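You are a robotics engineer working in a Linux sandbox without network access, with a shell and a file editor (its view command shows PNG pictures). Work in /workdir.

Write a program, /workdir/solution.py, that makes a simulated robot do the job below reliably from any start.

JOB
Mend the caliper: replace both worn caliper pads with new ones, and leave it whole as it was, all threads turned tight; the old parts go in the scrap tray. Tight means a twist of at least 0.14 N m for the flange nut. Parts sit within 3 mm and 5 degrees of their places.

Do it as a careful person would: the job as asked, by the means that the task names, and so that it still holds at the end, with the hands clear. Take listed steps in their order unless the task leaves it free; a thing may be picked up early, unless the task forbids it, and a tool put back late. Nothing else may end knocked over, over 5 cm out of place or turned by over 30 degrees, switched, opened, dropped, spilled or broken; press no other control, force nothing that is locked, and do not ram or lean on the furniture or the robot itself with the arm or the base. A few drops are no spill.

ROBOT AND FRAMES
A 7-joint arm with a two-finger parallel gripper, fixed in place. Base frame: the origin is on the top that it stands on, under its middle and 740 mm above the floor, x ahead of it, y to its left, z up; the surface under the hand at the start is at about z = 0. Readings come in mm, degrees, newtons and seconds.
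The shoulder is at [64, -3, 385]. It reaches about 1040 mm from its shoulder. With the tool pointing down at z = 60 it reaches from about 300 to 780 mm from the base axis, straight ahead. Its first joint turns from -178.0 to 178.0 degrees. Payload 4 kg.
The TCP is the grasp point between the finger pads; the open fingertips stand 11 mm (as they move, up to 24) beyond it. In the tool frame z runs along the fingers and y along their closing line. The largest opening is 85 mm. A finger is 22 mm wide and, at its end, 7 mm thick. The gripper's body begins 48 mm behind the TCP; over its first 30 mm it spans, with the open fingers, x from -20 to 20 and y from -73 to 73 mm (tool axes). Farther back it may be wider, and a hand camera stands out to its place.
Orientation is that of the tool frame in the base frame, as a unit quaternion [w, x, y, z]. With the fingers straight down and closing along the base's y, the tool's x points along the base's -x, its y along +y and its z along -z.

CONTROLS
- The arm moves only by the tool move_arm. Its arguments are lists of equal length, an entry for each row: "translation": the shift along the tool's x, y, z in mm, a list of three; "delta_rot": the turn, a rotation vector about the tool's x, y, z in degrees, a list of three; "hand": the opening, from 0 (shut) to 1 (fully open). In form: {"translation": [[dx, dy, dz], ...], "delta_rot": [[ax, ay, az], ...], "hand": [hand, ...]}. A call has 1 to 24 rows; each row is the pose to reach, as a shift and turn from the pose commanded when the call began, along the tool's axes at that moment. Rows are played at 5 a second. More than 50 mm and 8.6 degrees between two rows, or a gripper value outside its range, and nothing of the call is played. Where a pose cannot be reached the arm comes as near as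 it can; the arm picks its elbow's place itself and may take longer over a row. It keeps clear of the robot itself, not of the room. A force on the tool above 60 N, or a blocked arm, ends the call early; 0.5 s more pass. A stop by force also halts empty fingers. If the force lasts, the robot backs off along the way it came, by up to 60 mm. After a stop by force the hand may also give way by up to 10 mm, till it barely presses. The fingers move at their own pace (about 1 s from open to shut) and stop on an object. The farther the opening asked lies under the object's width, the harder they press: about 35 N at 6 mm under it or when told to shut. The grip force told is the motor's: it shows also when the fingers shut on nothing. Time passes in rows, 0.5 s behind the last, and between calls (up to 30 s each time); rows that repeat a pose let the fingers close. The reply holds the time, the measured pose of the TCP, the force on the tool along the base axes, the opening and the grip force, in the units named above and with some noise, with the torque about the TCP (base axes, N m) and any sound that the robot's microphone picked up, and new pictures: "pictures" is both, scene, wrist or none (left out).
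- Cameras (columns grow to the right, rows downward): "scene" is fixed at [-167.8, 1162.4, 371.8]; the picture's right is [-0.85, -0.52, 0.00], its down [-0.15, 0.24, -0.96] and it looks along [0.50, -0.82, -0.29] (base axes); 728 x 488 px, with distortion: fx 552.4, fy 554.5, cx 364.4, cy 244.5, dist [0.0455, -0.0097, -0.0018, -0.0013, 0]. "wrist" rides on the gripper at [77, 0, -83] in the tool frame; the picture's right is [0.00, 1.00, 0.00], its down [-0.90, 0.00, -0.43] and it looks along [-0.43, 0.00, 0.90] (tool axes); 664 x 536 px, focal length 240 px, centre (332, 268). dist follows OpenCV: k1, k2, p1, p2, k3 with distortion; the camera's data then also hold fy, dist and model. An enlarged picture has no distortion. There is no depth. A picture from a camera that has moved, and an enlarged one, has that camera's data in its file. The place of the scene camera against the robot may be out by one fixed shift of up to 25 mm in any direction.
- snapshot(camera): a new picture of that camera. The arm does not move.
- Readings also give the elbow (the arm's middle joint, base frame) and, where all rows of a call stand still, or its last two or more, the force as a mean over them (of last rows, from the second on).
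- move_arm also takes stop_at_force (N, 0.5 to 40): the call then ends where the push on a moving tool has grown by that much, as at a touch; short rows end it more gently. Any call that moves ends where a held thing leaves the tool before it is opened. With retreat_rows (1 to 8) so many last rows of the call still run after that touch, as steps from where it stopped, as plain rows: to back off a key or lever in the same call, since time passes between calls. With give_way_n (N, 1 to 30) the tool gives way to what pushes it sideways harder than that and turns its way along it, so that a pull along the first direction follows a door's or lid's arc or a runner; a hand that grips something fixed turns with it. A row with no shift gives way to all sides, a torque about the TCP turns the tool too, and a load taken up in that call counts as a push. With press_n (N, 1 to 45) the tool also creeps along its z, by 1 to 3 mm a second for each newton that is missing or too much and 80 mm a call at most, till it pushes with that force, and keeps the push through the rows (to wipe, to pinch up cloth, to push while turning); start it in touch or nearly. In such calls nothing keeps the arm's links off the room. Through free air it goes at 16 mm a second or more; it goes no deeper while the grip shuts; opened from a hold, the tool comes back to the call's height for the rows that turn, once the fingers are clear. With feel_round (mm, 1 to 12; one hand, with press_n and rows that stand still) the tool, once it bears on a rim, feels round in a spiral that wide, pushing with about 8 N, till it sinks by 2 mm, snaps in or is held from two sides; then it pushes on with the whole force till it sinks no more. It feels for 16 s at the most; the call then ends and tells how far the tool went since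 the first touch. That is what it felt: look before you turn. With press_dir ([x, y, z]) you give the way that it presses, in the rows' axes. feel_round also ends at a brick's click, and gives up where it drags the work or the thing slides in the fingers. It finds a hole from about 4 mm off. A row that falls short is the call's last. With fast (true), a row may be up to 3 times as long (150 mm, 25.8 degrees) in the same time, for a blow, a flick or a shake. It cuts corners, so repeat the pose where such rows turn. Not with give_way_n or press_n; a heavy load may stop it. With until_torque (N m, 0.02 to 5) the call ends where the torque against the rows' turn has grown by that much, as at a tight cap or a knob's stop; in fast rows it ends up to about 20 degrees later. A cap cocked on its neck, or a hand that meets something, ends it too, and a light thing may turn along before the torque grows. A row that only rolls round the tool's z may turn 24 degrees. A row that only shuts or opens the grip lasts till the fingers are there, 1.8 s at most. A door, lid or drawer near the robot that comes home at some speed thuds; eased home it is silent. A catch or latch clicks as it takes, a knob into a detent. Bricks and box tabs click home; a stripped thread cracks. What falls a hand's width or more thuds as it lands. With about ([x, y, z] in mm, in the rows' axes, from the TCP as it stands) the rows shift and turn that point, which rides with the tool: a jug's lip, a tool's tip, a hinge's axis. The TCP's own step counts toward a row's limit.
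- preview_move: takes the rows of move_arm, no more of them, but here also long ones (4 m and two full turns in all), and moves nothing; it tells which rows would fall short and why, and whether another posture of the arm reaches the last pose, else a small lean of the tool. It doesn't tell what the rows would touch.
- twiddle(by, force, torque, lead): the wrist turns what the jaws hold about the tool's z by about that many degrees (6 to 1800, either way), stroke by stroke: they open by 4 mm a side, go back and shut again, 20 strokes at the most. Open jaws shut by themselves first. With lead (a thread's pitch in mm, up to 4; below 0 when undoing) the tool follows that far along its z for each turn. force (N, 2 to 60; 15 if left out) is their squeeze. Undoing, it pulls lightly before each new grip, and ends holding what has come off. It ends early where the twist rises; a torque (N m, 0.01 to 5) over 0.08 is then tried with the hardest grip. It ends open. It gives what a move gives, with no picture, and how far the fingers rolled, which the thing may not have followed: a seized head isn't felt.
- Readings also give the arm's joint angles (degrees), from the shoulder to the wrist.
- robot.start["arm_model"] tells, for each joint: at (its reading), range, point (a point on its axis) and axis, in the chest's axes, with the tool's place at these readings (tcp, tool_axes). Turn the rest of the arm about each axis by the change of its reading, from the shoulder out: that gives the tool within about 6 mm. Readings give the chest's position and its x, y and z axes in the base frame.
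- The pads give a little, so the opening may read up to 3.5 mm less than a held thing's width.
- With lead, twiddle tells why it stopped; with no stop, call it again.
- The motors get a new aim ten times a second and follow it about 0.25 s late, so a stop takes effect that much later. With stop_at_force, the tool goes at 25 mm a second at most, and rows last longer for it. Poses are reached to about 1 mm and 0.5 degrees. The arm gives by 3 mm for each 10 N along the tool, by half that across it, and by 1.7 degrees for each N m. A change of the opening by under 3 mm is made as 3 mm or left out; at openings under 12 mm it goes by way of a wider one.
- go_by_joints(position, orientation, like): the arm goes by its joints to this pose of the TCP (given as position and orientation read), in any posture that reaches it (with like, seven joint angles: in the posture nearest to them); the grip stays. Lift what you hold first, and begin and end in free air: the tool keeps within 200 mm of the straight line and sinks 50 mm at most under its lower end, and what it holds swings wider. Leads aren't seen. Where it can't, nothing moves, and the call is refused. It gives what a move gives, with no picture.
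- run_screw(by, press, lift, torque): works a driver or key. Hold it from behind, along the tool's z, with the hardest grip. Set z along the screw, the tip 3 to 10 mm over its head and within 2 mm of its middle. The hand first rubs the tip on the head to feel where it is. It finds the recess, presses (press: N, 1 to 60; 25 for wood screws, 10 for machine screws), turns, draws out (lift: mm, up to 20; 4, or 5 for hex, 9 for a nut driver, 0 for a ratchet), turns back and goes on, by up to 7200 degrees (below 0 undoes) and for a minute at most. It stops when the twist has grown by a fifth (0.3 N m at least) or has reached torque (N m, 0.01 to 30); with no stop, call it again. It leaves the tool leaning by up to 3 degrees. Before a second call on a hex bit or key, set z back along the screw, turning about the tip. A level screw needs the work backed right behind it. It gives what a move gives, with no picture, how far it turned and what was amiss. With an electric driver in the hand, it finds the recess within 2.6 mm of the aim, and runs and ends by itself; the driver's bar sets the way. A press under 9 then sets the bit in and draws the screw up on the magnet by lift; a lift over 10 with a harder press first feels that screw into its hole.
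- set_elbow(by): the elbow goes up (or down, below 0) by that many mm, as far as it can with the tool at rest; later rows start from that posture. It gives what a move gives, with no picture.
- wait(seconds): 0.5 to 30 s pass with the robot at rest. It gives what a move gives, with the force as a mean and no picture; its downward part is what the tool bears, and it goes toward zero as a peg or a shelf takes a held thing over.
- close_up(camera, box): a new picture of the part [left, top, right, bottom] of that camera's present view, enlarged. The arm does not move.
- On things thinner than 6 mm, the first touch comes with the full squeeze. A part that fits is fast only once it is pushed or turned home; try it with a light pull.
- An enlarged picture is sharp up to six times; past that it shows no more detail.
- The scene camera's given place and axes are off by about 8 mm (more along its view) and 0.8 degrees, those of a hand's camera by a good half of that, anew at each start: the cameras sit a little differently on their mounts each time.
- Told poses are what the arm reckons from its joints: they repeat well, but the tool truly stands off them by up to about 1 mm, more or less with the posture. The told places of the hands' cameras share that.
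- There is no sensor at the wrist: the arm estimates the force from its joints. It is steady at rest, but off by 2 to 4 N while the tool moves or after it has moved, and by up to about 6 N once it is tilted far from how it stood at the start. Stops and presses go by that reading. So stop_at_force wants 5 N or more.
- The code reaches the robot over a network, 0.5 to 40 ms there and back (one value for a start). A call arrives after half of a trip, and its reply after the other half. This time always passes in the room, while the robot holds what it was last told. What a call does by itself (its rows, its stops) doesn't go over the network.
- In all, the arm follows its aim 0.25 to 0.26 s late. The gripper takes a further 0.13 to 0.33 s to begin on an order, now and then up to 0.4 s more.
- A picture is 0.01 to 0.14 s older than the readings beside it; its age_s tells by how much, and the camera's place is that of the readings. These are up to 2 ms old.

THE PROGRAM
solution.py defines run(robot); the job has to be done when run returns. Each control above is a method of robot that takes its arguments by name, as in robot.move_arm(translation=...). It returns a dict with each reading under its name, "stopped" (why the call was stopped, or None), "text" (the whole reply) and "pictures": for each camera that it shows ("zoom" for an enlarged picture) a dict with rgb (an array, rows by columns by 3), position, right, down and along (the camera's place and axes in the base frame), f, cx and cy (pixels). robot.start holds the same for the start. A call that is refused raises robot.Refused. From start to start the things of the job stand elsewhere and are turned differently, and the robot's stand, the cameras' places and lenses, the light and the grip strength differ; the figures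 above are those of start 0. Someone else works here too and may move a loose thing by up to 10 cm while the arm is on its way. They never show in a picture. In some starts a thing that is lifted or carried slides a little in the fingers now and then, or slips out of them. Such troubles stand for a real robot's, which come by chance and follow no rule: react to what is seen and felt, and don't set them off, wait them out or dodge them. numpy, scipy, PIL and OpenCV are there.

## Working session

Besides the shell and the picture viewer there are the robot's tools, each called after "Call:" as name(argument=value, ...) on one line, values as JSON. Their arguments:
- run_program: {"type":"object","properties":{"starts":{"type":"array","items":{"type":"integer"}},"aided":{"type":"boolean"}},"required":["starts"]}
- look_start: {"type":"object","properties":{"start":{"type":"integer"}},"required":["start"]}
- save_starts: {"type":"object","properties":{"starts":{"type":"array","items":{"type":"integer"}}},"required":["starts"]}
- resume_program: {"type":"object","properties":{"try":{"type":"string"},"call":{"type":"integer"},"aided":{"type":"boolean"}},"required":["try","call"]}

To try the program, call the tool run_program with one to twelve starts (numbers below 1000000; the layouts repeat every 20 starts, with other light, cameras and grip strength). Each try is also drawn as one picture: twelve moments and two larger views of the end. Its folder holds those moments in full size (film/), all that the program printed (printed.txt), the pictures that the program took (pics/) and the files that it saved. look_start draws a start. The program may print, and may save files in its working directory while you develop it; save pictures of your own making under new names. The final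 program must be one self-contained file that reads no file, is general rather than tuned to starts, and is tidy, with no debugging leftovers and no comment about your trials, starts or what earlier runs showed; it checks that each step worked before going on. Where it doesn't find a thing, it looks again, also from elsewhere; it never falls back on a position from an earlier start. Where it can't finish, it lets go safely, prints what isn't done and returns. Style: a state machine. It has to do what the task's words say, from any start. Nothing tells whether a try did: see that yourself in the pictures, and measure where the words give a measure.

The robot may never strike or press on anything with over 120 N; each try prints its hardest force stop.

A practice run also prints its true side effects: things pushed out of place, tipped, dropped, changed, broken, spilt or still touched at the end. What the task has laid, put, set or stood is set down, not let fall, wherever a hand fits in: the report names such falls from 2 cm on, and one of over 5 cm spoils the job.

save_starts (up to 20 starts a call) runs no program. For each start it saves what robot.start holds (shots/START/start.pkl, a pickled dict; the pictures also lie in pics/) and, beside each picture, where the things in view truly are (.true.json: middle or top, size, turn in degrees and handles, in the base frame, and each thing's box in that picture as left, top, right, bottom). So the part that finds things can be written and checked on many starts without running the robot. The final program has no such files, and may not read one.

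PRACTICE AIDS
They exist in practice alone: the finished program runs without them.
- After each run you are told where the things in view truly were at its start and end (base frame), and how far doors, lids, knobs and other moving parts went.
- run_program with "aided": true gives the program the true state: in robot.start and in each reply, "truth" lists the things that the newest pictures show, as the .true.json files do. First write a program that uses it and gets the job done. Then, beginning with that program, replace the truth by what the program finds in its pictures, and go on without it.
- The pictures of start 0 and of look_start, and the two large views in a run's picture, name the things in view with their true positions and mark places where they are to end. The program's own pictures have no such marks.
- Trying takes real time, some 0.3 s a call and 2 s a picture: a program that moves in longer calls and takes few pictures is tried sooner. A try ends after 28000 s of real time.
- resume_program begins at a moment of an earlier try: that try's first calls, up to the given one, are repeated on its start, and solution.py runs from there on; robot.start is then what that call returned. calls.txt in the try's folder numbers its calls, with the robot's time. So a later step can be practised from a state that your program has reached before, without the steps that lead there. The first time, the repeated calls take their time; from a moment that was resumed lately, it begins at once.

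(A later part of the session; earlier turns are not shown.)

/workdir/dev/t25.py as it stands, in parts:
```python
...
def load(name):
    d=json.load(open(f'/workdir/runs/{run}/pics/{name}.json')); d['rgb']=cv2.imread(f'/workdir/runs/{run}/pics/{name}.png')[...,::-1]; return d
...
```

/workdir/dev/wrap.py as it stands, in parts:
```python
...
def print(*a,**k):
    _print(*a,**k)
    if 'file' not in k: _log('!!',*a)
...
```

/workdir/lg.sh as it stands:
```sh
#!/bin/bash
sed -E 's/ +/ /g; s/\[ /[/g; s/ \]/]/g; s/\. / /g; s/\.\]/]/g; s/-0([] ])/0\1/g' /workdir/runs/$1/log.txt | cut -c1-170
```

```bash
cd /workdir && sed -n 400,770p src/c_job.py
```

```text
    def hand_fits(self, hand, grip, part):
        if lean(hand) > 55 or abs(wrist_angle(hand)) > 168 or not self.arm.reaches(hand):
            return False
        return self.room(apply(hand, np.vstack([hand_shape(grip.opening).skin, CAMERA_HOUSING.skin])), part) > -0.5

    def usable_grips(self, part):
        """The grips in which a part can be taken, each with its whole effort; or the one that it is held in."""
        if self.grip:
            yield self.grip._replace(place=inv(self.in_hand))
            return
        for grip in part.kind.grips:
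            if self.hand_fits(hand := part.place @ grip.place, grip, part):
                failures = sum(abs(wrap(yaw_of(hand) - yaw, 180)) < 20 for yaw in part.failures)
                yield grip._replace(effort=grip.effort + strain(hand) + 150 * failures)

    def plan(self, part, seats):
        """The easiest grip that suits both where the part is and one of the seats, and that seat."""
        options = [(grip.effort + seat.effort + 50 * rank + strain(turned.entry @ grip.place), grip, turned)
                   for grip in self.usable_grips(part) for rank, seat in enumerate(seats)
                   for turned in map(seat.turned, range(0, 360, part.kind.period))]
        for _, grip, seat in sorted(options, key=itemgetter(0)):
            if self.hand_fits(seat.entry @ grip.place, grip, part):
                return grip, seat
        raise NoWay(f'there is no way to take the {part.kind.name} where it is to go')

    def take(self, part, seats):
        """Picks a part up so that it can go to one of the seats."""
        for _ in range(3):
            grip, before = self.plan(part, seats)[0], part.place
            self.travel(raised(part.place @ grip.place, HOVER), grip.opening)
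            self.locate(part)
            if apart(part.place, before) < 10 and apart(self.arm.hand, raised(before @ grip.place, HOVER)) < 5:
                break
        else:
            raise Trouble(f'the {part.kind.name} is seen at a different place each time')
        grip = self.plan(part, seats)[0]
        hand = part.place @ grip.place
        if abs(wrist_angle(hand) - wrist_angle(self.arm.hand)) > 70 or lean(hand, self.arm.hand) > 20:
            self.travel(raised(hand, HOVER))
        self.arm.go(raised(hand, HOVER - 10), opening=grip.opening)
        reached = self.arm.lower(hand) < 2.5
        if reached:
            self.arm.set_fingers(0)
        if not self.arm.holds(grip.width):
            part.failures.append(yaw_of(self.arm.hand))
            raise Trouble(f"the fingers {'missed' if reached else 'met something above'} the {part.kind.name}")
        self.in_hand = inv(grip.place)
        if part.slack is THREADED:
            self.arm.screw(-20)  # the closing fingers may have turned the nut back into its thread
        height = 50 if part.slack is SEATED else 14
        if not self.arm.pull(height):
            self.arm.go(levelled(part.shape, part.place) @ grip.place, stop_at_force=20)  # it may be cocked
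            if not self.arm.pull(height):
                raise Trouble(f'the {part.kind.name} is stuck')
        self.grip = grip

    def put(self, part, seats):
        """Sets the held part down in one of the seats, feeling round a little if it doesn't go in."""
        seat = self.plan(part, seats)[1]
        for shift in ((0, 0), (0, 0), (0, 0), (1.2, 0), (-1.2, 0), (0, 1.2), (0, -1.2)):
            self.travel(raised(seat.entry @ inv(self.in_hand), seat.depth + 30))
            slid = self.measure_held()
            target = seat.entry @ pose((*shift, 0)) @ inv(self.in_hand)
            if slid > 12 or not self.hand_fits(target, self.grip, part):
                seat = self.plan(part, seats)[1]
                continue
            if seat.depth:
                view = self.eye.look(apply(self.caliper, CALIPER.corners), 0)
                target = self.caliper_in(view) @ inv(self.caliper) @ target
            if self.arm.lower(target, seat.depth, beyond=8) < 3:
                break
            self.arm.go(raised(self.arm.hand, seat.depth + 10), step=5)
        else:
            raise NoWay(f'the {part.kind.name} does not go down into its place')
        part.place, part.slack = seat.place, seat.slack
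        self.let_go()
        self.locate(part)

    def lay_aside(self):
        """Lowers the held part as it hangs on a free spot, and lets it go."""
        taken = np.array([other.middle for other in self.others(self.part)])
        spot = max(apply(self.caliper, SET_DOWN_SPOTS), key=lambda spot: min(*norm(taken - spot, axis=1), 80))
        self.travel(lookout(spot, 170, 0, 0))
        self.arm.lower(raised(self.arm.hand, self.board - self.part.corners[:, 2].min()), beyond=BOARD_TOP + 5)
        self.part.place, self.part.slack = self.arm.hand @ self.in_hand, LEVEL
        self.let_go()

    def let_go(self):
        self.arm.set_fingers(self.grip.opening)
        self.grip = None
        self.arm.go(raised(self.arm.hand, 20), step=10)
        self.arm.go(raised(self.arm.hand, HOVER - 20))

    def move(self, seats, frame):
        """Brings the part that is being worked on to one of some seats, which are given in a frame."""
        part, seats = self.part, [seat._replace(place=frame @ seat.place) for seat in seats]
        seats = [seat for seat in seats if seat.depth or self.room(apply(seat.place, part.shape.skin), part) > -0.5]
        if not self.grip:
            self.take(part, seats)
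        self.put(part, seats)

    # Turning nuts

    def close_in_on_nut(self, wrist):
        """Puts the open fingers round the nut on its stud, with the wrist near an angle."""
        nut = self.part

        def hand():
            hands = [nut.place @ grip.place for grip in FLAT_GRIPS]
            return min(hands, key=lambda option: abs(wrist_angle(option) - wrist))

        self.travel(raised(hand(), 40), FLAT_GRIPS[0].opening)
        self.measure_nut()
        if self.arm.lower(hand()) > 2.5:
            raise Trouble('the fingers met something above the flange nut')

    def measure_nut(self):
        nut = self.part
        if not self.sight(nut) or not self.fitted(nut):
            raise Trouble('the flange nut is not on its stud')

    def turn_nut(self, way, strokes):
        """Gives the nut some strokes, and tells how far it is seen to have gone."""
        nut = self.part
        before = self.thread_left(nut)
        for _ in range(strokes):
            self.arm.stroke(way, FLAT_GRIPS[0].opening)
        self.arm.go(raised(self.arm.hand, 40))
        nut.place = raised(nut.place, np.clip(before - way * strokes * STROKE / 360 * THREAD_PITCH,
                                              0, THREAD_TRAVEL) - before)
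        self.measure_nut()
        return way * (before - self.thread_left(nut))

    def turn_till_prised(self, step, dwell=0.0):
        """Screws the nut down in steps, and tells whether it came to resist so much that it prised the jaws apart."""
        self.close_in_on_nut(120)
        self.arm.set_fingers(0)
        if not self.arm.holds(NUT_FLATS):
            raise Trouble('the fingers missed the flange nut')
        gaps = [self.arm.gap]
        while len(gaps) <= min(240 / step, 20) and gaps[-1] < min(gaps) + PRISED:
            self.arm.screw(step, dwell * (self.arm.reading['gripper_force'] < 30))
            gaps.append(self.arm.gap)
        self.arm.set_fingers(FLAT_GRIPS[0].opening)
        self.turn_nut(1, 0)
        return gaps[-1] >= min(gaps) + PRISED

    # The states

    def find_caliper(self):
        """Looks round, well clear of the wall and of the robot's post, till several views agree on the caliper."""
        self.arm.round_post()
        for direction in (np.clip(bearing(self.arm.hand), 35, 60), 60, 10, -30):
            spot = apply(pose(yaw=direction), (450, 0, 0))
            sightings = [self.sight_caliper(lookout(spot, 390, wrist, 0)) for wrist in (135, 45, -45, -135)]
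            support = [sum(score for score, other in sightings if apart(place, other) < 35) for _, place in sightings]
            if max(support) > 0.42:
                score, self.caliper = self.sight_caliper(lookout(sightings[np.argmax(support)][1][:3, 3], 300, -135))
                if score > 0.12:
                    return State.CALIBRATE
        raise Trouble('the caliper is nowhere to be seen')

    def sight_caliper(self, hand):
        """The caliper's likeliest pose as seen from a pose of the hand, after how well it fits."""
        self.arm.travel(hand)
        guess = likeliest_caliper(self.eye.whole())
        view = self.eye.look(apply(guess, CALIPER.corners), 40)
        return best_fit(CALIPER, [guess], [view], LEVEL, 16, retainer_on(guess))

    def calibrate(self):
        """Looks at the caliper from four sides and at the fingers, to learn how the camera really sits."""
        self.balance(self.eye.look(apply(self.caliper, CALIPER.corners)))
        views, finger_views = [], []
        for wrist, height, opening in ((-135, 230, 85), (-45, 200, 50), (45, 230, 30), (135, 200, 30)):
            self.arm.travel(lookout(self.caliper[:3, 3], height, wrist), opening=opening)
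            views.append(self.eye.look(apply(self.caliper, CALIPER.corners)))
            finger_views.append(self.eye.look(apply(self.arm.hand, prism(oblong(-11, 11, -opening / 2, opening / 2),
                                                                         -25, 15)), 18))
        correction, self.caliper = calibrate(views, finger_views, self.caliper)
        if min(agreement(CALIPER, self.caliper, [view], retainer_on(self.caliper)) for view in views) < 0.2:
            raise Trouble('the views of the caliper do not agree')
        self.eye.mount, self.calibrated = self.eye.mount @ correction, True
        self.balance(views[1])
        return State.SURVEY

    def balance(self, view):
        """Takes the white balance from the caliper's grey faces."""
        points, colours = view.faces(CALIPER, self.caliper, retainer_on(self.caliper))
        if 'grey' in colours:
            rgb = view.sample(view.project(points[colours == 'grey'])) + 1
            self.eye.white = self.eye.white * np.median(rgb / rgb.mean(axis=1, keepdims=True), axis=0)

    def survey(self):
        """Finds the tray and the new pads; the other parts are where the caliper holds them."""
        self.locate(self.tray)
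        if apply(inv(self.caliper), self.tray.middle)[1] < 0:
            self.caliper = self.caliper @ pose(yaw=180)
        for pad in self.new:
            self.locate(pad)
        for part, seat in zip((self.retainer, *self.nuts, *self.worn), (BRIDGE, *STUDS, *SLOTS)):
            part.place, part.slack = self.caliper @ seat.place, seat.slack
        for nut in self.nuts:
            nut.place = raised(nut.place, -THREAD_TRAVEL)
        self.stands = [(STAND, pad.place) for pad in self.new]
        return State.CHOOSE

    def open_steps(self):
        """The steps that are still to do, in their order, each with its part."""
        pads_due = [pad for pad in self.new if not self.fitted(pad)]
        pads_due.sort(key=lambda pad: (not self.on_caliper(pad), lean(pad.place) > 20))
        retainer_due = pads_due or not self.fitted(self.retainer)
        steps = []
        for nut in filter(self.on_caliper, self.nuts):
            if retainer_due or nut.thread in (Thread.JAMMED, Thread.FREE):
                threaded = self.fitted(nut) and nut.thread is not Thread.FREE
                steps.append((State.UNDO_NUT if threaded else State.PARK, nut))
        if pads_due and self.on_caliper(self.retainer):
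            steps.append((State.PARK, self.retainer))
        steps += [(State.SCRAP, pad) for pad in self.worn if not self.scrapped(pad)]
        steps += [(State.INSTALL, pad) for pad in pads_due]
        if retainer_due:
            steps.append((State.INSTALL, self.retainer))
        for nut in self.nuts:
            if retainer_due or not self.fitted(nut):
                steps.append((State.INSTALL, nut))
            elif nut.thread is Thread.SNUG:
                steps.append((State.TIGHTEN_NUT, nut))
            elif nut.thread is not Thread.TIGHT:
                steps.append((State.RUN_DOWN_NUT if self.thread_left(nut) > 3 else State.SEAT_NUT, nut))
        return steps

    def choose(self):
        """Picks the next step; what is in the hand is dealt with first."""
        steps = [step for step in self.open_steps() if not self.grip or self.held(step[1])]
        state, self.part = steps[0] if steps else (State.INSPECT, None)
        self.steps += 1
        return state if self.steps < MOST_STEPS else State.GIVE_UP

    def undo_nut(self):
        self.close_in_on_nut(-120)
        way_left = THREAD_TRAVEL - self.thread_left(self.part)
        self.turn_nut(-1, max(int(way_left / THREAD_PITCH * 360 / STROKE), 0) + 3)
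        if self.thread_left(self.part) < THREAD_TRAVEL - 1.5:
            raise Trouble('the flange nut has not come up its thread')
        self.part.thread = Thread.FREE
        return State.CHOOSE

    def park(self):
        """Sets a part down on the board. A nut that proves to be stuck is undone further."""
        self.part.thread = Thread.CAUGHT
        self.move(self.part.kind.parks, self.caliper)
        return State.CHOOSE

    def scrap(self):
        """Lays a worn pad in the tray, nearly flat, with the hand leaning toward the caliper."""
        self.travel(lookout(self.tray.middle, 240, 20, 130))
        for part in [self.tray] + [pad for pad in self.worn if not self.on_caliper(pad)]:
            self.locate(part)
        if self.scrapped(self.part):
            return State.CHOOSE
        toward = np.degrees(np.arctan2(*(self.caliper[:3, 3] - self.tray.middle)[1::-1]))
        frame = pose(self.tray.place[:3, 3], toward + wrap(yaw_of(self.tray.place) - toward, 90))
        try:
            self.move(TRAY_SEATS, frame)
        except NoWay:
            return State.PARK
        if not self.scrapped(self.part):
            raise Trouble('the worn pad is not in the tray')
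        return State.CHOOSE

    def install(self):
        """Puts a new pad, the retainer or a nut in its seat. One that lies awkwardly is first parked."""
        try:
            self.move(self.free_seats(self.part), self.caliper)
        except NoWay:
            return State.PARK
        if not self.fitted(self.part):
            raise Trouble(f'the {self.part.kind.name} is not in its seat')
        return State.CHOOSE

    def run_down_nut(self):
        """Screws the nut down to just above the retainer, with an early look at whether the thread has caught."""
        self.close_in_on_nut(120)
        left = self.thread_left(self.part)
        strokes = 3 if left > THREAD_TRAVEL - 1.5 else max(int((left - 1) / THREAD_PITCH * 360 / STROKE), 1)
        if self.turn_nut(1, strokes) < 0.3 * strokes:
            self.part.thread = Thread.JAMMED
            raise Trouble('the flange nut does not go down its thread')
        return State.CHOOSE

    def seat_nut(self):
        if self.turn_till_prised(20):
            if self.thread_left(self.part) > 2.5:
                self.part.thread = Thread.JAMMED
                raise Trouble('the flange nut binds above the retainer')
            self.part.thread = Thread.SNUG
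        return State.CHOOSE

    def tighten_nut(self):
        """Prising the jaws apart takes 0.2 N m or more, and a weak grip is given time to draw the nut up further."""
        self.part.thread = Thread.TIGHT if self.turn_till_prised(3, dwell=10) else Thread.CAUGHT
        return State.CHOOSE

    def inspect(self):
        """Looks everything over once more and leaves the hand clear."""
        self.travel(lookout(self.tray.middle, 240, 20, 130), FULL_OPENING)
        for part in (self.tray, *self.worn):
            self.locate(part)
        self.travel(lookout(self.caliper[:3, 3], 220, 20, 10))
        for part in (self.retainer, *self.new, *self.nuts):
            self.locate(part)
        if self.open_steps():
            raise Trouble('not everything is as it should be')
        self.travel(raised(self.arm.hand, 100))
        return State.DONE

    def set_down(self):
        """Gets a part that is held badly out of the hand, so that it can be taken anew."""
        self.lay_aside()
        return State.RECOVER

    def recover(self):
        """Gets the hand clear, or the arm into an easier posture, and finds out what has become of the part."""
        if self.grip and not self.arm.holds(self.grip.width):
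            self.grip, self.part.place, self.part.slack = None, self.arm.hand @ self.in_hand, LEVEL
        if not self.grip:
            self.arm.set_fingers(min(max(self.arm.gap + 12, 20), FULL_OPENING))
        load = apply(self.in_hand, self.part.shape.corners) if self.grip else [(0, 0, -25)]
        if apply(self.arm.hand, load)[:, 2].min() < TRAVEL_LEVEL - 10:
            self.arm.go(raised(self.arm.hand, HOVER), step=10)
        else:
            with suppress(Trouble):
                self.arm.raise_elbow()
                self.arm.swing(self.arm.hand)
        if not self.calibrated:
            return State.FIND_CALIPER
        if self.retainer.place is None:
            return State.SURVEY
        if self.part and not self.grip:
            on_stud = self.part.slack is THREADED and self.sight(self.part)
            if not on_stud and not self.study(self.part, self.part.middle):
                self.locate(self.part)
        return State.CHOOSE

    def give_up(self):
        """Sets down what is held, gets the hand clear and tells what isn't done."""
        try:
            if self.grip and self.arm.holds(self.grip.width):
                self.lay_aside()
            self.arm.set_fingers(min(self.arm.gap + 15, FULL_OPENING))
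            self.grip = None
            self.arm.go(raised(self.arm.hand, np.clip(220 - self.arm.hand[2, 3], 0, 120)), step=15)
        except Trouble as trouble:
            print(f'The hand may not be clear: {trouble}')
        if self.retainer.place is None:
            print('Not done: the whole job')
        else:
            steps = [f"{state.name.lower().replace('_', ' ')} ({part.kind.name})" for state, part in self.open_steps()]
            print('Not done:', ', '.join(steps) or 'the last inspection')
        return State.DONE


def run(robot):
    Job(robot).run()
```

```bash
cd /workdir && cat dev/x14.py && cat dev/wrap.py && ./lg.sh 068_start112 | sed -n 70,110p; python3 - <<'E'
import pickle,glob
s=pickle.load(open(sorted(glob.glob('shots/*/start.pkl'))[0],'rb'))
m=s['arm_model']; print({k:v for k,v in m.items()})
E
```

```text
def _script(self):
    nut=self.part=self.nuts[0]; allg=list(NUT_GRIPS); rng=np.random.default_rng(int(abs(self.caliper[0,3])*1e4))
    def only(G): NUT_GRIPS[:]=G
    def home():
        only(allg)
        for _ in range(8):
            if self.fitted(nut) and not self.grip: return
            yield State.INSTALL
        _print('TOO MANY'); yield State.DONE
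    def attempt(name,seats):
        try: self.move(seats,self.caliper); _print(name,'ok',_rel(nut.place),round(lean(nut.place))); return True
        except Trouble as t: _print(name,'TROUBLE',t); _log('!!',t); return False
    while nut.thread is not Thread.FREE: yield State.UNDO_NUT
    if not attempt('park',NUT_PARKS[2:3]): yield State.RECOVER
    only(LEANING_GRIPS)
    seats=[Seat(self.caliper@resting(NUT,(112,-200),y,86,7)@pose(yaw=30)) for y in range(0,360,30)]
    self.take(nut,seats)
    h=self.plan(nut,seats)[1].place@inv(self.in_hand); self.travel(raised(h,30)); self.arm.lower(h)
    with suppress(Trouble): self.arm.set_fingers(30)
    self.arm.go(raised(self.arm.hand,30),step=10)
    with suppress(Trouble): self.arm.set_fingers(0)
    yield State.RECOVER
    _print('side at',_rel(nut.place),round(lean(nut.place)))
    only(END_GRIPS[2::4]+END_GRIPS[3::4])
    if not attempt('end grip',NUT_PARKS): yield State.RECOVER
    only(allg)
    if not attempt('to down',[s for s in NUT_PARKS if lean(s.place)>170]): yield State.RECOVER
    only([g for g in FLANGE_GRIPS if g.effort>500])
    if not attempt('odd flange',NUT_PARKS): yield State.RECOVER
    yield from home()
    _print('REACHED'); yield State.DONE
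_g=[None]
def _choose2(self):
    if _g[0] is None: _g[0]=_script(self)
    return next(_g[0],State.DONE)
Job.choose=_choose2
MOST_TROUBLES=8


# ---- dev logging
import pickle, traceback, time
_LOG=open('log.txt','w'); _PICS=[]
import warnings; warnings.simplefilter('ignore',UserWarning)
np.set_printoptions(legacy='1.25',suppress=True,linewidth=200,precision=1)
def _six(M): return np.r_[M[:3,3],Rotation.from_matrix(M[:3,:3]).as_euler('ZYX',degrees=True)].round(1)
_J=[None]
def _log(*a): print(f"{_J[0].arm.reading['clock']:.0f}",*a,file=_LOG,flush=True)
def _rel(M): return _six(inv(_J[0].caliper)@M) if _J[0].caliper is not None else _six(M)
def _wrap(cls,name,after=None,before=None):
    f=getattr(cls,name)
    def g(self,*a,**k):
        if before: before(self,*a,**k)
        r=f(self,*a,**k)
        if after: after(self,r,*a,**k)
        return r
    setattr(cls,name,g)
for _s in State:
    if _s not in (State.DONE,State.CHOOSE): _wrap(Job,_s.name.lower(),before=lambda self,_n=_s.name:_log('==',_n))
_bf=best_fit
_T=[[]]
_TN={id(CALIPER):'brake caliper',id(NUT):'flange nut',id(RETAINER):'pad retainer',id(NEW_PAD):'new caliper pad',id(WORN_PAD):'worn caliper pad',id(TRAY):'scrap tray'}
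def _truth(shape,p):
    m=apply(p,shape.middle); t=[t for t in _T[0] if t['name']==_TN[id(shape)]]
    if not t: return ''
    t=min(t,key=lambda t:norm(t['centre']-m)); d=m-t['centre']
    return f"err {d.round(1)} tilt {t['tilt']}"+(' <<<<' if norm(d)>2.5 else '')
class _Proxy:
    def __init__(s,r): s.r=r
    def __getattr__(s,n):
        f=getattr(s.r,n)
        if n not in('close_up','snapshot'): return f
        def g(**k):
            z=f(**k); _T[0]=z.get('truth',[]); return z
        return g
_N={id(STAND):'stand',id(CALIPER):'caliper',id(NUT):'nut',id(RETAINER):'ret',id(NEW_PAD):'new',id(WORN_PAD):'worn',id(TRAY):'tray'}
def best_fit(shape,guesses,views,slack,reach,others=(),pivot=None):
    s,p=_bf(shape,guesses,views,slack,reach,others,pivot)
    _log('  fit',_N[id(shape)],'pic',views[0].n,f'{s:.2f}',*(('in hand',_six(inv(views[0].hand)@p)) if pivot is not None else (_rel(p),)),_truth(shape,p))
    _PICS[views[0].n].setdefault('fits',[]).append((_N[id(shape)],p,s,[(_N[id(a)],b) for a,b in others],guesses,slack))
    return s,p
def _view(self,v,picture):
    v.n=len(_PICS); _PICS.append(dict(clock=self.arm.reading['clock'],jpg=cv2.imencode('.png',picture['rgb'])[1].tobytes(),f=picture['f'],cx=picture['cx'],cy=picture['cy'],camera=v.camera,hand=v.hand,gap=v.gap,white=self.white,caliper=_J[0].caliper,truth=_T[0]))
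_wrap(Eye,'view',_view)
_wrap(Arm,'lower',lambda self,r,*a,**k:_log('  lower short',round(r,1),'lateral',(self.hand[:2,3]-a[0][:2,3]).round(1),'hand',_rel(self.hand),'F',self.reading['wrist_force'],'q',np.round(self.reading['joint angles']).astype(int)))
_wrap(Arm,'set_fingers',lambda self,r,o:_log('  fingers',o,self.gap,self.reading['gripper_force']))
_G=[]
_wrap(Arm,'screw',lambda self,r,*o:_G.append(self.gap))
_wrap(Job,'turn_till_prised',lambda self,r,*o,**k:(_log('  gaps',*_G),_G.clear()))
_wrap(Arm,'_play',lambda self,r,*a,**k:[_log('  SOUND',l) for l in self.reading['text'].split('\n') if 'sound' in l or 'heard' in l])
_wrap(Arm,'swing',lambda self,r,t:_log('  swung',np.round(self.reading['joint angles']).astype(int),_six(self.hand)[:4].round()),before=lambda self,t:_log('  swing from',np.round(self.reading['joint angles']).astype(int),np.round(self.reading['elbow']).astype(int)))
_wrap(Arm,'straighten_wrist',lambda self,r:_log('  straightened',np.round(self.reading['joint angles']).astype(int),_six(self.hand)))
_re=Arm.raise_elbow
def _re2(self):
    q=self.reading['joint angles']; h=self.hand; _re(self)
    if q!=self.reading['joint angles']: _log('  elbow',np.round(q).astype(int),np.round(self.reading['joint angles']).astype(int),round(apart(h,self.hand),1))
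Arm.raise_elbow=_re2
_go=Arm.go
def _go2(self,*w,**k):
    try: return _go(self,*w,**k)
    except Trouble:
        _log('  go failed: at',_six(self.hand),'aim',[_six(x) for x in w],self.reading['joint angles'],self.reading['text'][:200].replace('\n',' ')); raise
Arm.go=_go2
_wrap(Job,'study',lambda self,r,p,n:_log('  STUDY',r,_rel(p.place),'LEVEL' if p.slack is LEVEL else 'other',_truth(p.shape,p.place)))
_wrap(Job,'plan',lambda self,r,p,s:_log('  plan','HELD' if self.grip else '',_six(r[0].place@pose((0,0,-tip_depth(r[0].width)))),r[0].opening,'seat',_rel(r[1].place)[:2],round(lean(r[1].tilt))))
_wrap(Job,'caliper_in',lambda self,r,v:_log('  caliper',_rel(r)[:4]))
_wrap(Job,'calibrate',lambda self,r:_log('  mount',_six(self.eye.mount),'caliper',_six(self.caliper),'white',self.eye.white.round(2).tolist()))
_print=print
def print(*a,**k):
    _print(*a,**k)
    if 'file' not in k: _log('!!',*a)
def run(robot):
    job=Job(_Proxy(robot)); _J[0]=job
    try:
        #HOOK
        job.run()
    except Exception: _print(traceback.format_exc()[-200:]); _log(traceback.format_exc())
    _print('clock',job.arm.reading['clock'])
    pickle.dump(_PICS,open('pics.pkl','wb'))
287 swung [43 26 -11 100 6 54 123] [333 339 270 -1]
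288 fit nut pic 32 0.60 [117.2 -194.6 10.8 33.2 28.4 -105.9] err [-0.1 -0.4 -0.6] tilt 105
288 STUDY True [117.2 -194.6 10.8 33.2 28.4 -105.9] other err [-0.1 -0.4 -0.6] tilt 105
288 plan [0 0 5.4 150 0 -90] 20.8 seat [106.8 -150] 0
305 swing from [44 28 -10 104 6 49 123] [203 132 758]
313 swung [44 28 -10 104 6 49 -16] [326 336 243 -138]
315 fit nut pic 35 0.60 [117.5 -194.2 11.2 32.9 28.4 -105.9] err [0.2 0 -0.2] tilt 105
315 plan [0 0 5.4 150 0 -90] 20.8 seat [106.8 -150] 0
320 lower short -0.3 lateral [0.4 0.4] hand [110.5 -185.5 33.1 -138.9 0.9 14] F [1.9, -0.3, 0.6] q [63 53 4 105 22 28 -40]
322 fingers 0 11.2 43.7
325 plan HELD [0 0 5.4 150 0 -90] 20.8 seat [106.8 -150] 0
327 swing from [46 32 -10 100 7 49 -17] [221 156 741]
335 swung [47 32 -7 100 5 48 -148] [339 362 225 89]
337 fit nut pic 36 0.75 in hand [0.1 5.3 -25.1 -180 30 -90] err [0.3 -1.7 1.1] tilt 106
341 lower short 1.4 lateral [0 0] hand [118.5 -150.1 35.2 89.9 -0.1 15] F [0.4, -0.9, 2.4] q [39 58 -11 90 -2 43 -135]
342 fingers 20.8 21.3 0.1
344 fit nut pic 37 0.70 [106.2 -149.2 11 -99.2 28.9 -107.2] err [0.5 -1.1 -0.4] tilt 105
344 plan [0.9 1.6 3.2 -120 -38 -180] 30.6 seat [112 -150] 0
347 swing from [50 34 -6 98 4 48 -147] [214 178 734]
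361 swung [46 34 -13 98 10 48 115] [332 380 215 -2]
363 fit nut pic 38 0.77 [107.3 -148.8 11 -98.8 28.9 -107.2] err [1.6 -0.6 -0.4] tilt 105
363 plan [0.9 1.6 3.2 -120 -38 -180] 30.6 seat [112 -150] 0
369 lower short -0.6 lateral [-0.5 -0.1] hand [94.9 -148.8 27 -0.4 -37 0.3] F [2.8, 0.3, 0.6] q [107 67 40 117 47 2 43]
370 fingers 0 22.1 43.8
372 plan HELD [0.9 1.6 3.2 -120 -38 -180] 30.6 seat [112 -150] 0
375 swing from [42 34 -19 98 14 50 112] [236 153 735]
384 swung [50 33 -8 99 6 49 -60] [322 380 224 -180]
387 fit nut pic 39 0.71 in hand [-0.5 0 -19 -114.5 17.9 -146] err [0.4 -0.8 1] tilt 180
391 lower short 0.9 lateral [0.3 0.1] hand [100.3 -149.9 26.3 -180 38.1 -0.1] F [1.1, -1.5, 0.4] q [108 69 41 117 32 0 -123]
392 fingers 30.6 30.7 0.1
394 fit nut pic 40 0.75 [112.7 -149.9 10.8 39 0 180] err [0.9 -0.7 -0.6] tilt 180
394 plan [1.8 0.5 3.2 -165 -38 -180] 30.6 seat [112 -150] 0
400 fit nut pic 41 0.71 [112.3 -149.5 10.8 39 0 180] err [0.4 -0.3 -0.6] tilt 180
400 plan [1.8 0.5 3.2 -165 -38 -180] 30.6 seat [112 -150] 0
407 lower short 0.3 lateral [0.3 0.2] hand [100.7 -154.7 26.9 -156.2 37.8 0.2] F [0.0, 0.8, 1.7] q [113 79 55 131 30 -36 -104]
409 fingers 0 21.6 44.3
410 plan HELD [1.8 0.5 3.2 -165 -38 -180] 30.6 seat [112 -150] 0
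414 fit nut pic 42 0.77 in hand [-0.6 0 -19.9 -161.3 36.3 -168.6] err [0.3 -0.3 0.5] tilt 179
419 lower short 4.9 lateral [-0.4 0.1] hand [102.6 -158.9 31 -135.5 37 -0.3] F [1.1, 1.3, 2.3] q [101 79 55 138 28 -62 -75]
423 fit nut pic 43 0.75 in hand [-0.5 0 -18.6 -161.2 36.4 -168.6] err [0.5 -0.4 0.9] tilt 178
428 lower short 7.2 lateral [-0.4 -0.4] hand [103.2 -158.7 32.4 -134.9 37.7 0.5] F [2.3, -0.1, 0.8] q [101 79 55 138 26 -62 -74]
{'at': [50.83, 25.26, -6.03, 84.99, 2.73, 69.9, 122.78], 'range': [[-175.0, 175.0], [-126.0, 126.0], [-175.0, 175.0], [2.0, 145.0], [-175.0, 175.0], [-117.0, 117.0], [-175.0, 175.0]], 'point': [[60.0, 0.0, -128.3], [64.2, -3.4, 0.0], [125.8, 62.2, 190.3], [177.2, 135.3, 380.9], [277.8, 303.4, 309.5], [331.5, 387.2, 273.1], [331.4, 387.3, 105.7]], 'axis': [[0.0, 0.0, 1.0], [-0.7753, 0.6316, 0.0], [-0.2695, -0.3308, -0.9044], [-0.831, 0.5544, 0.0448], [-0.5083, -0.7897, 0.3437], [-0.8409, 0.5413, 0.0001], [0.0001, 0.0, 1.0]], 'slides': [False, False, False, False, False, False, False], 'tcp': [331.4, 387.3, -36.4], 'tool_axes': [[-1.0, -0.0002, 0.0001], [-0.0002, 1.0, 0.0], [-0.0001, 0.0, -1.0]]}
```

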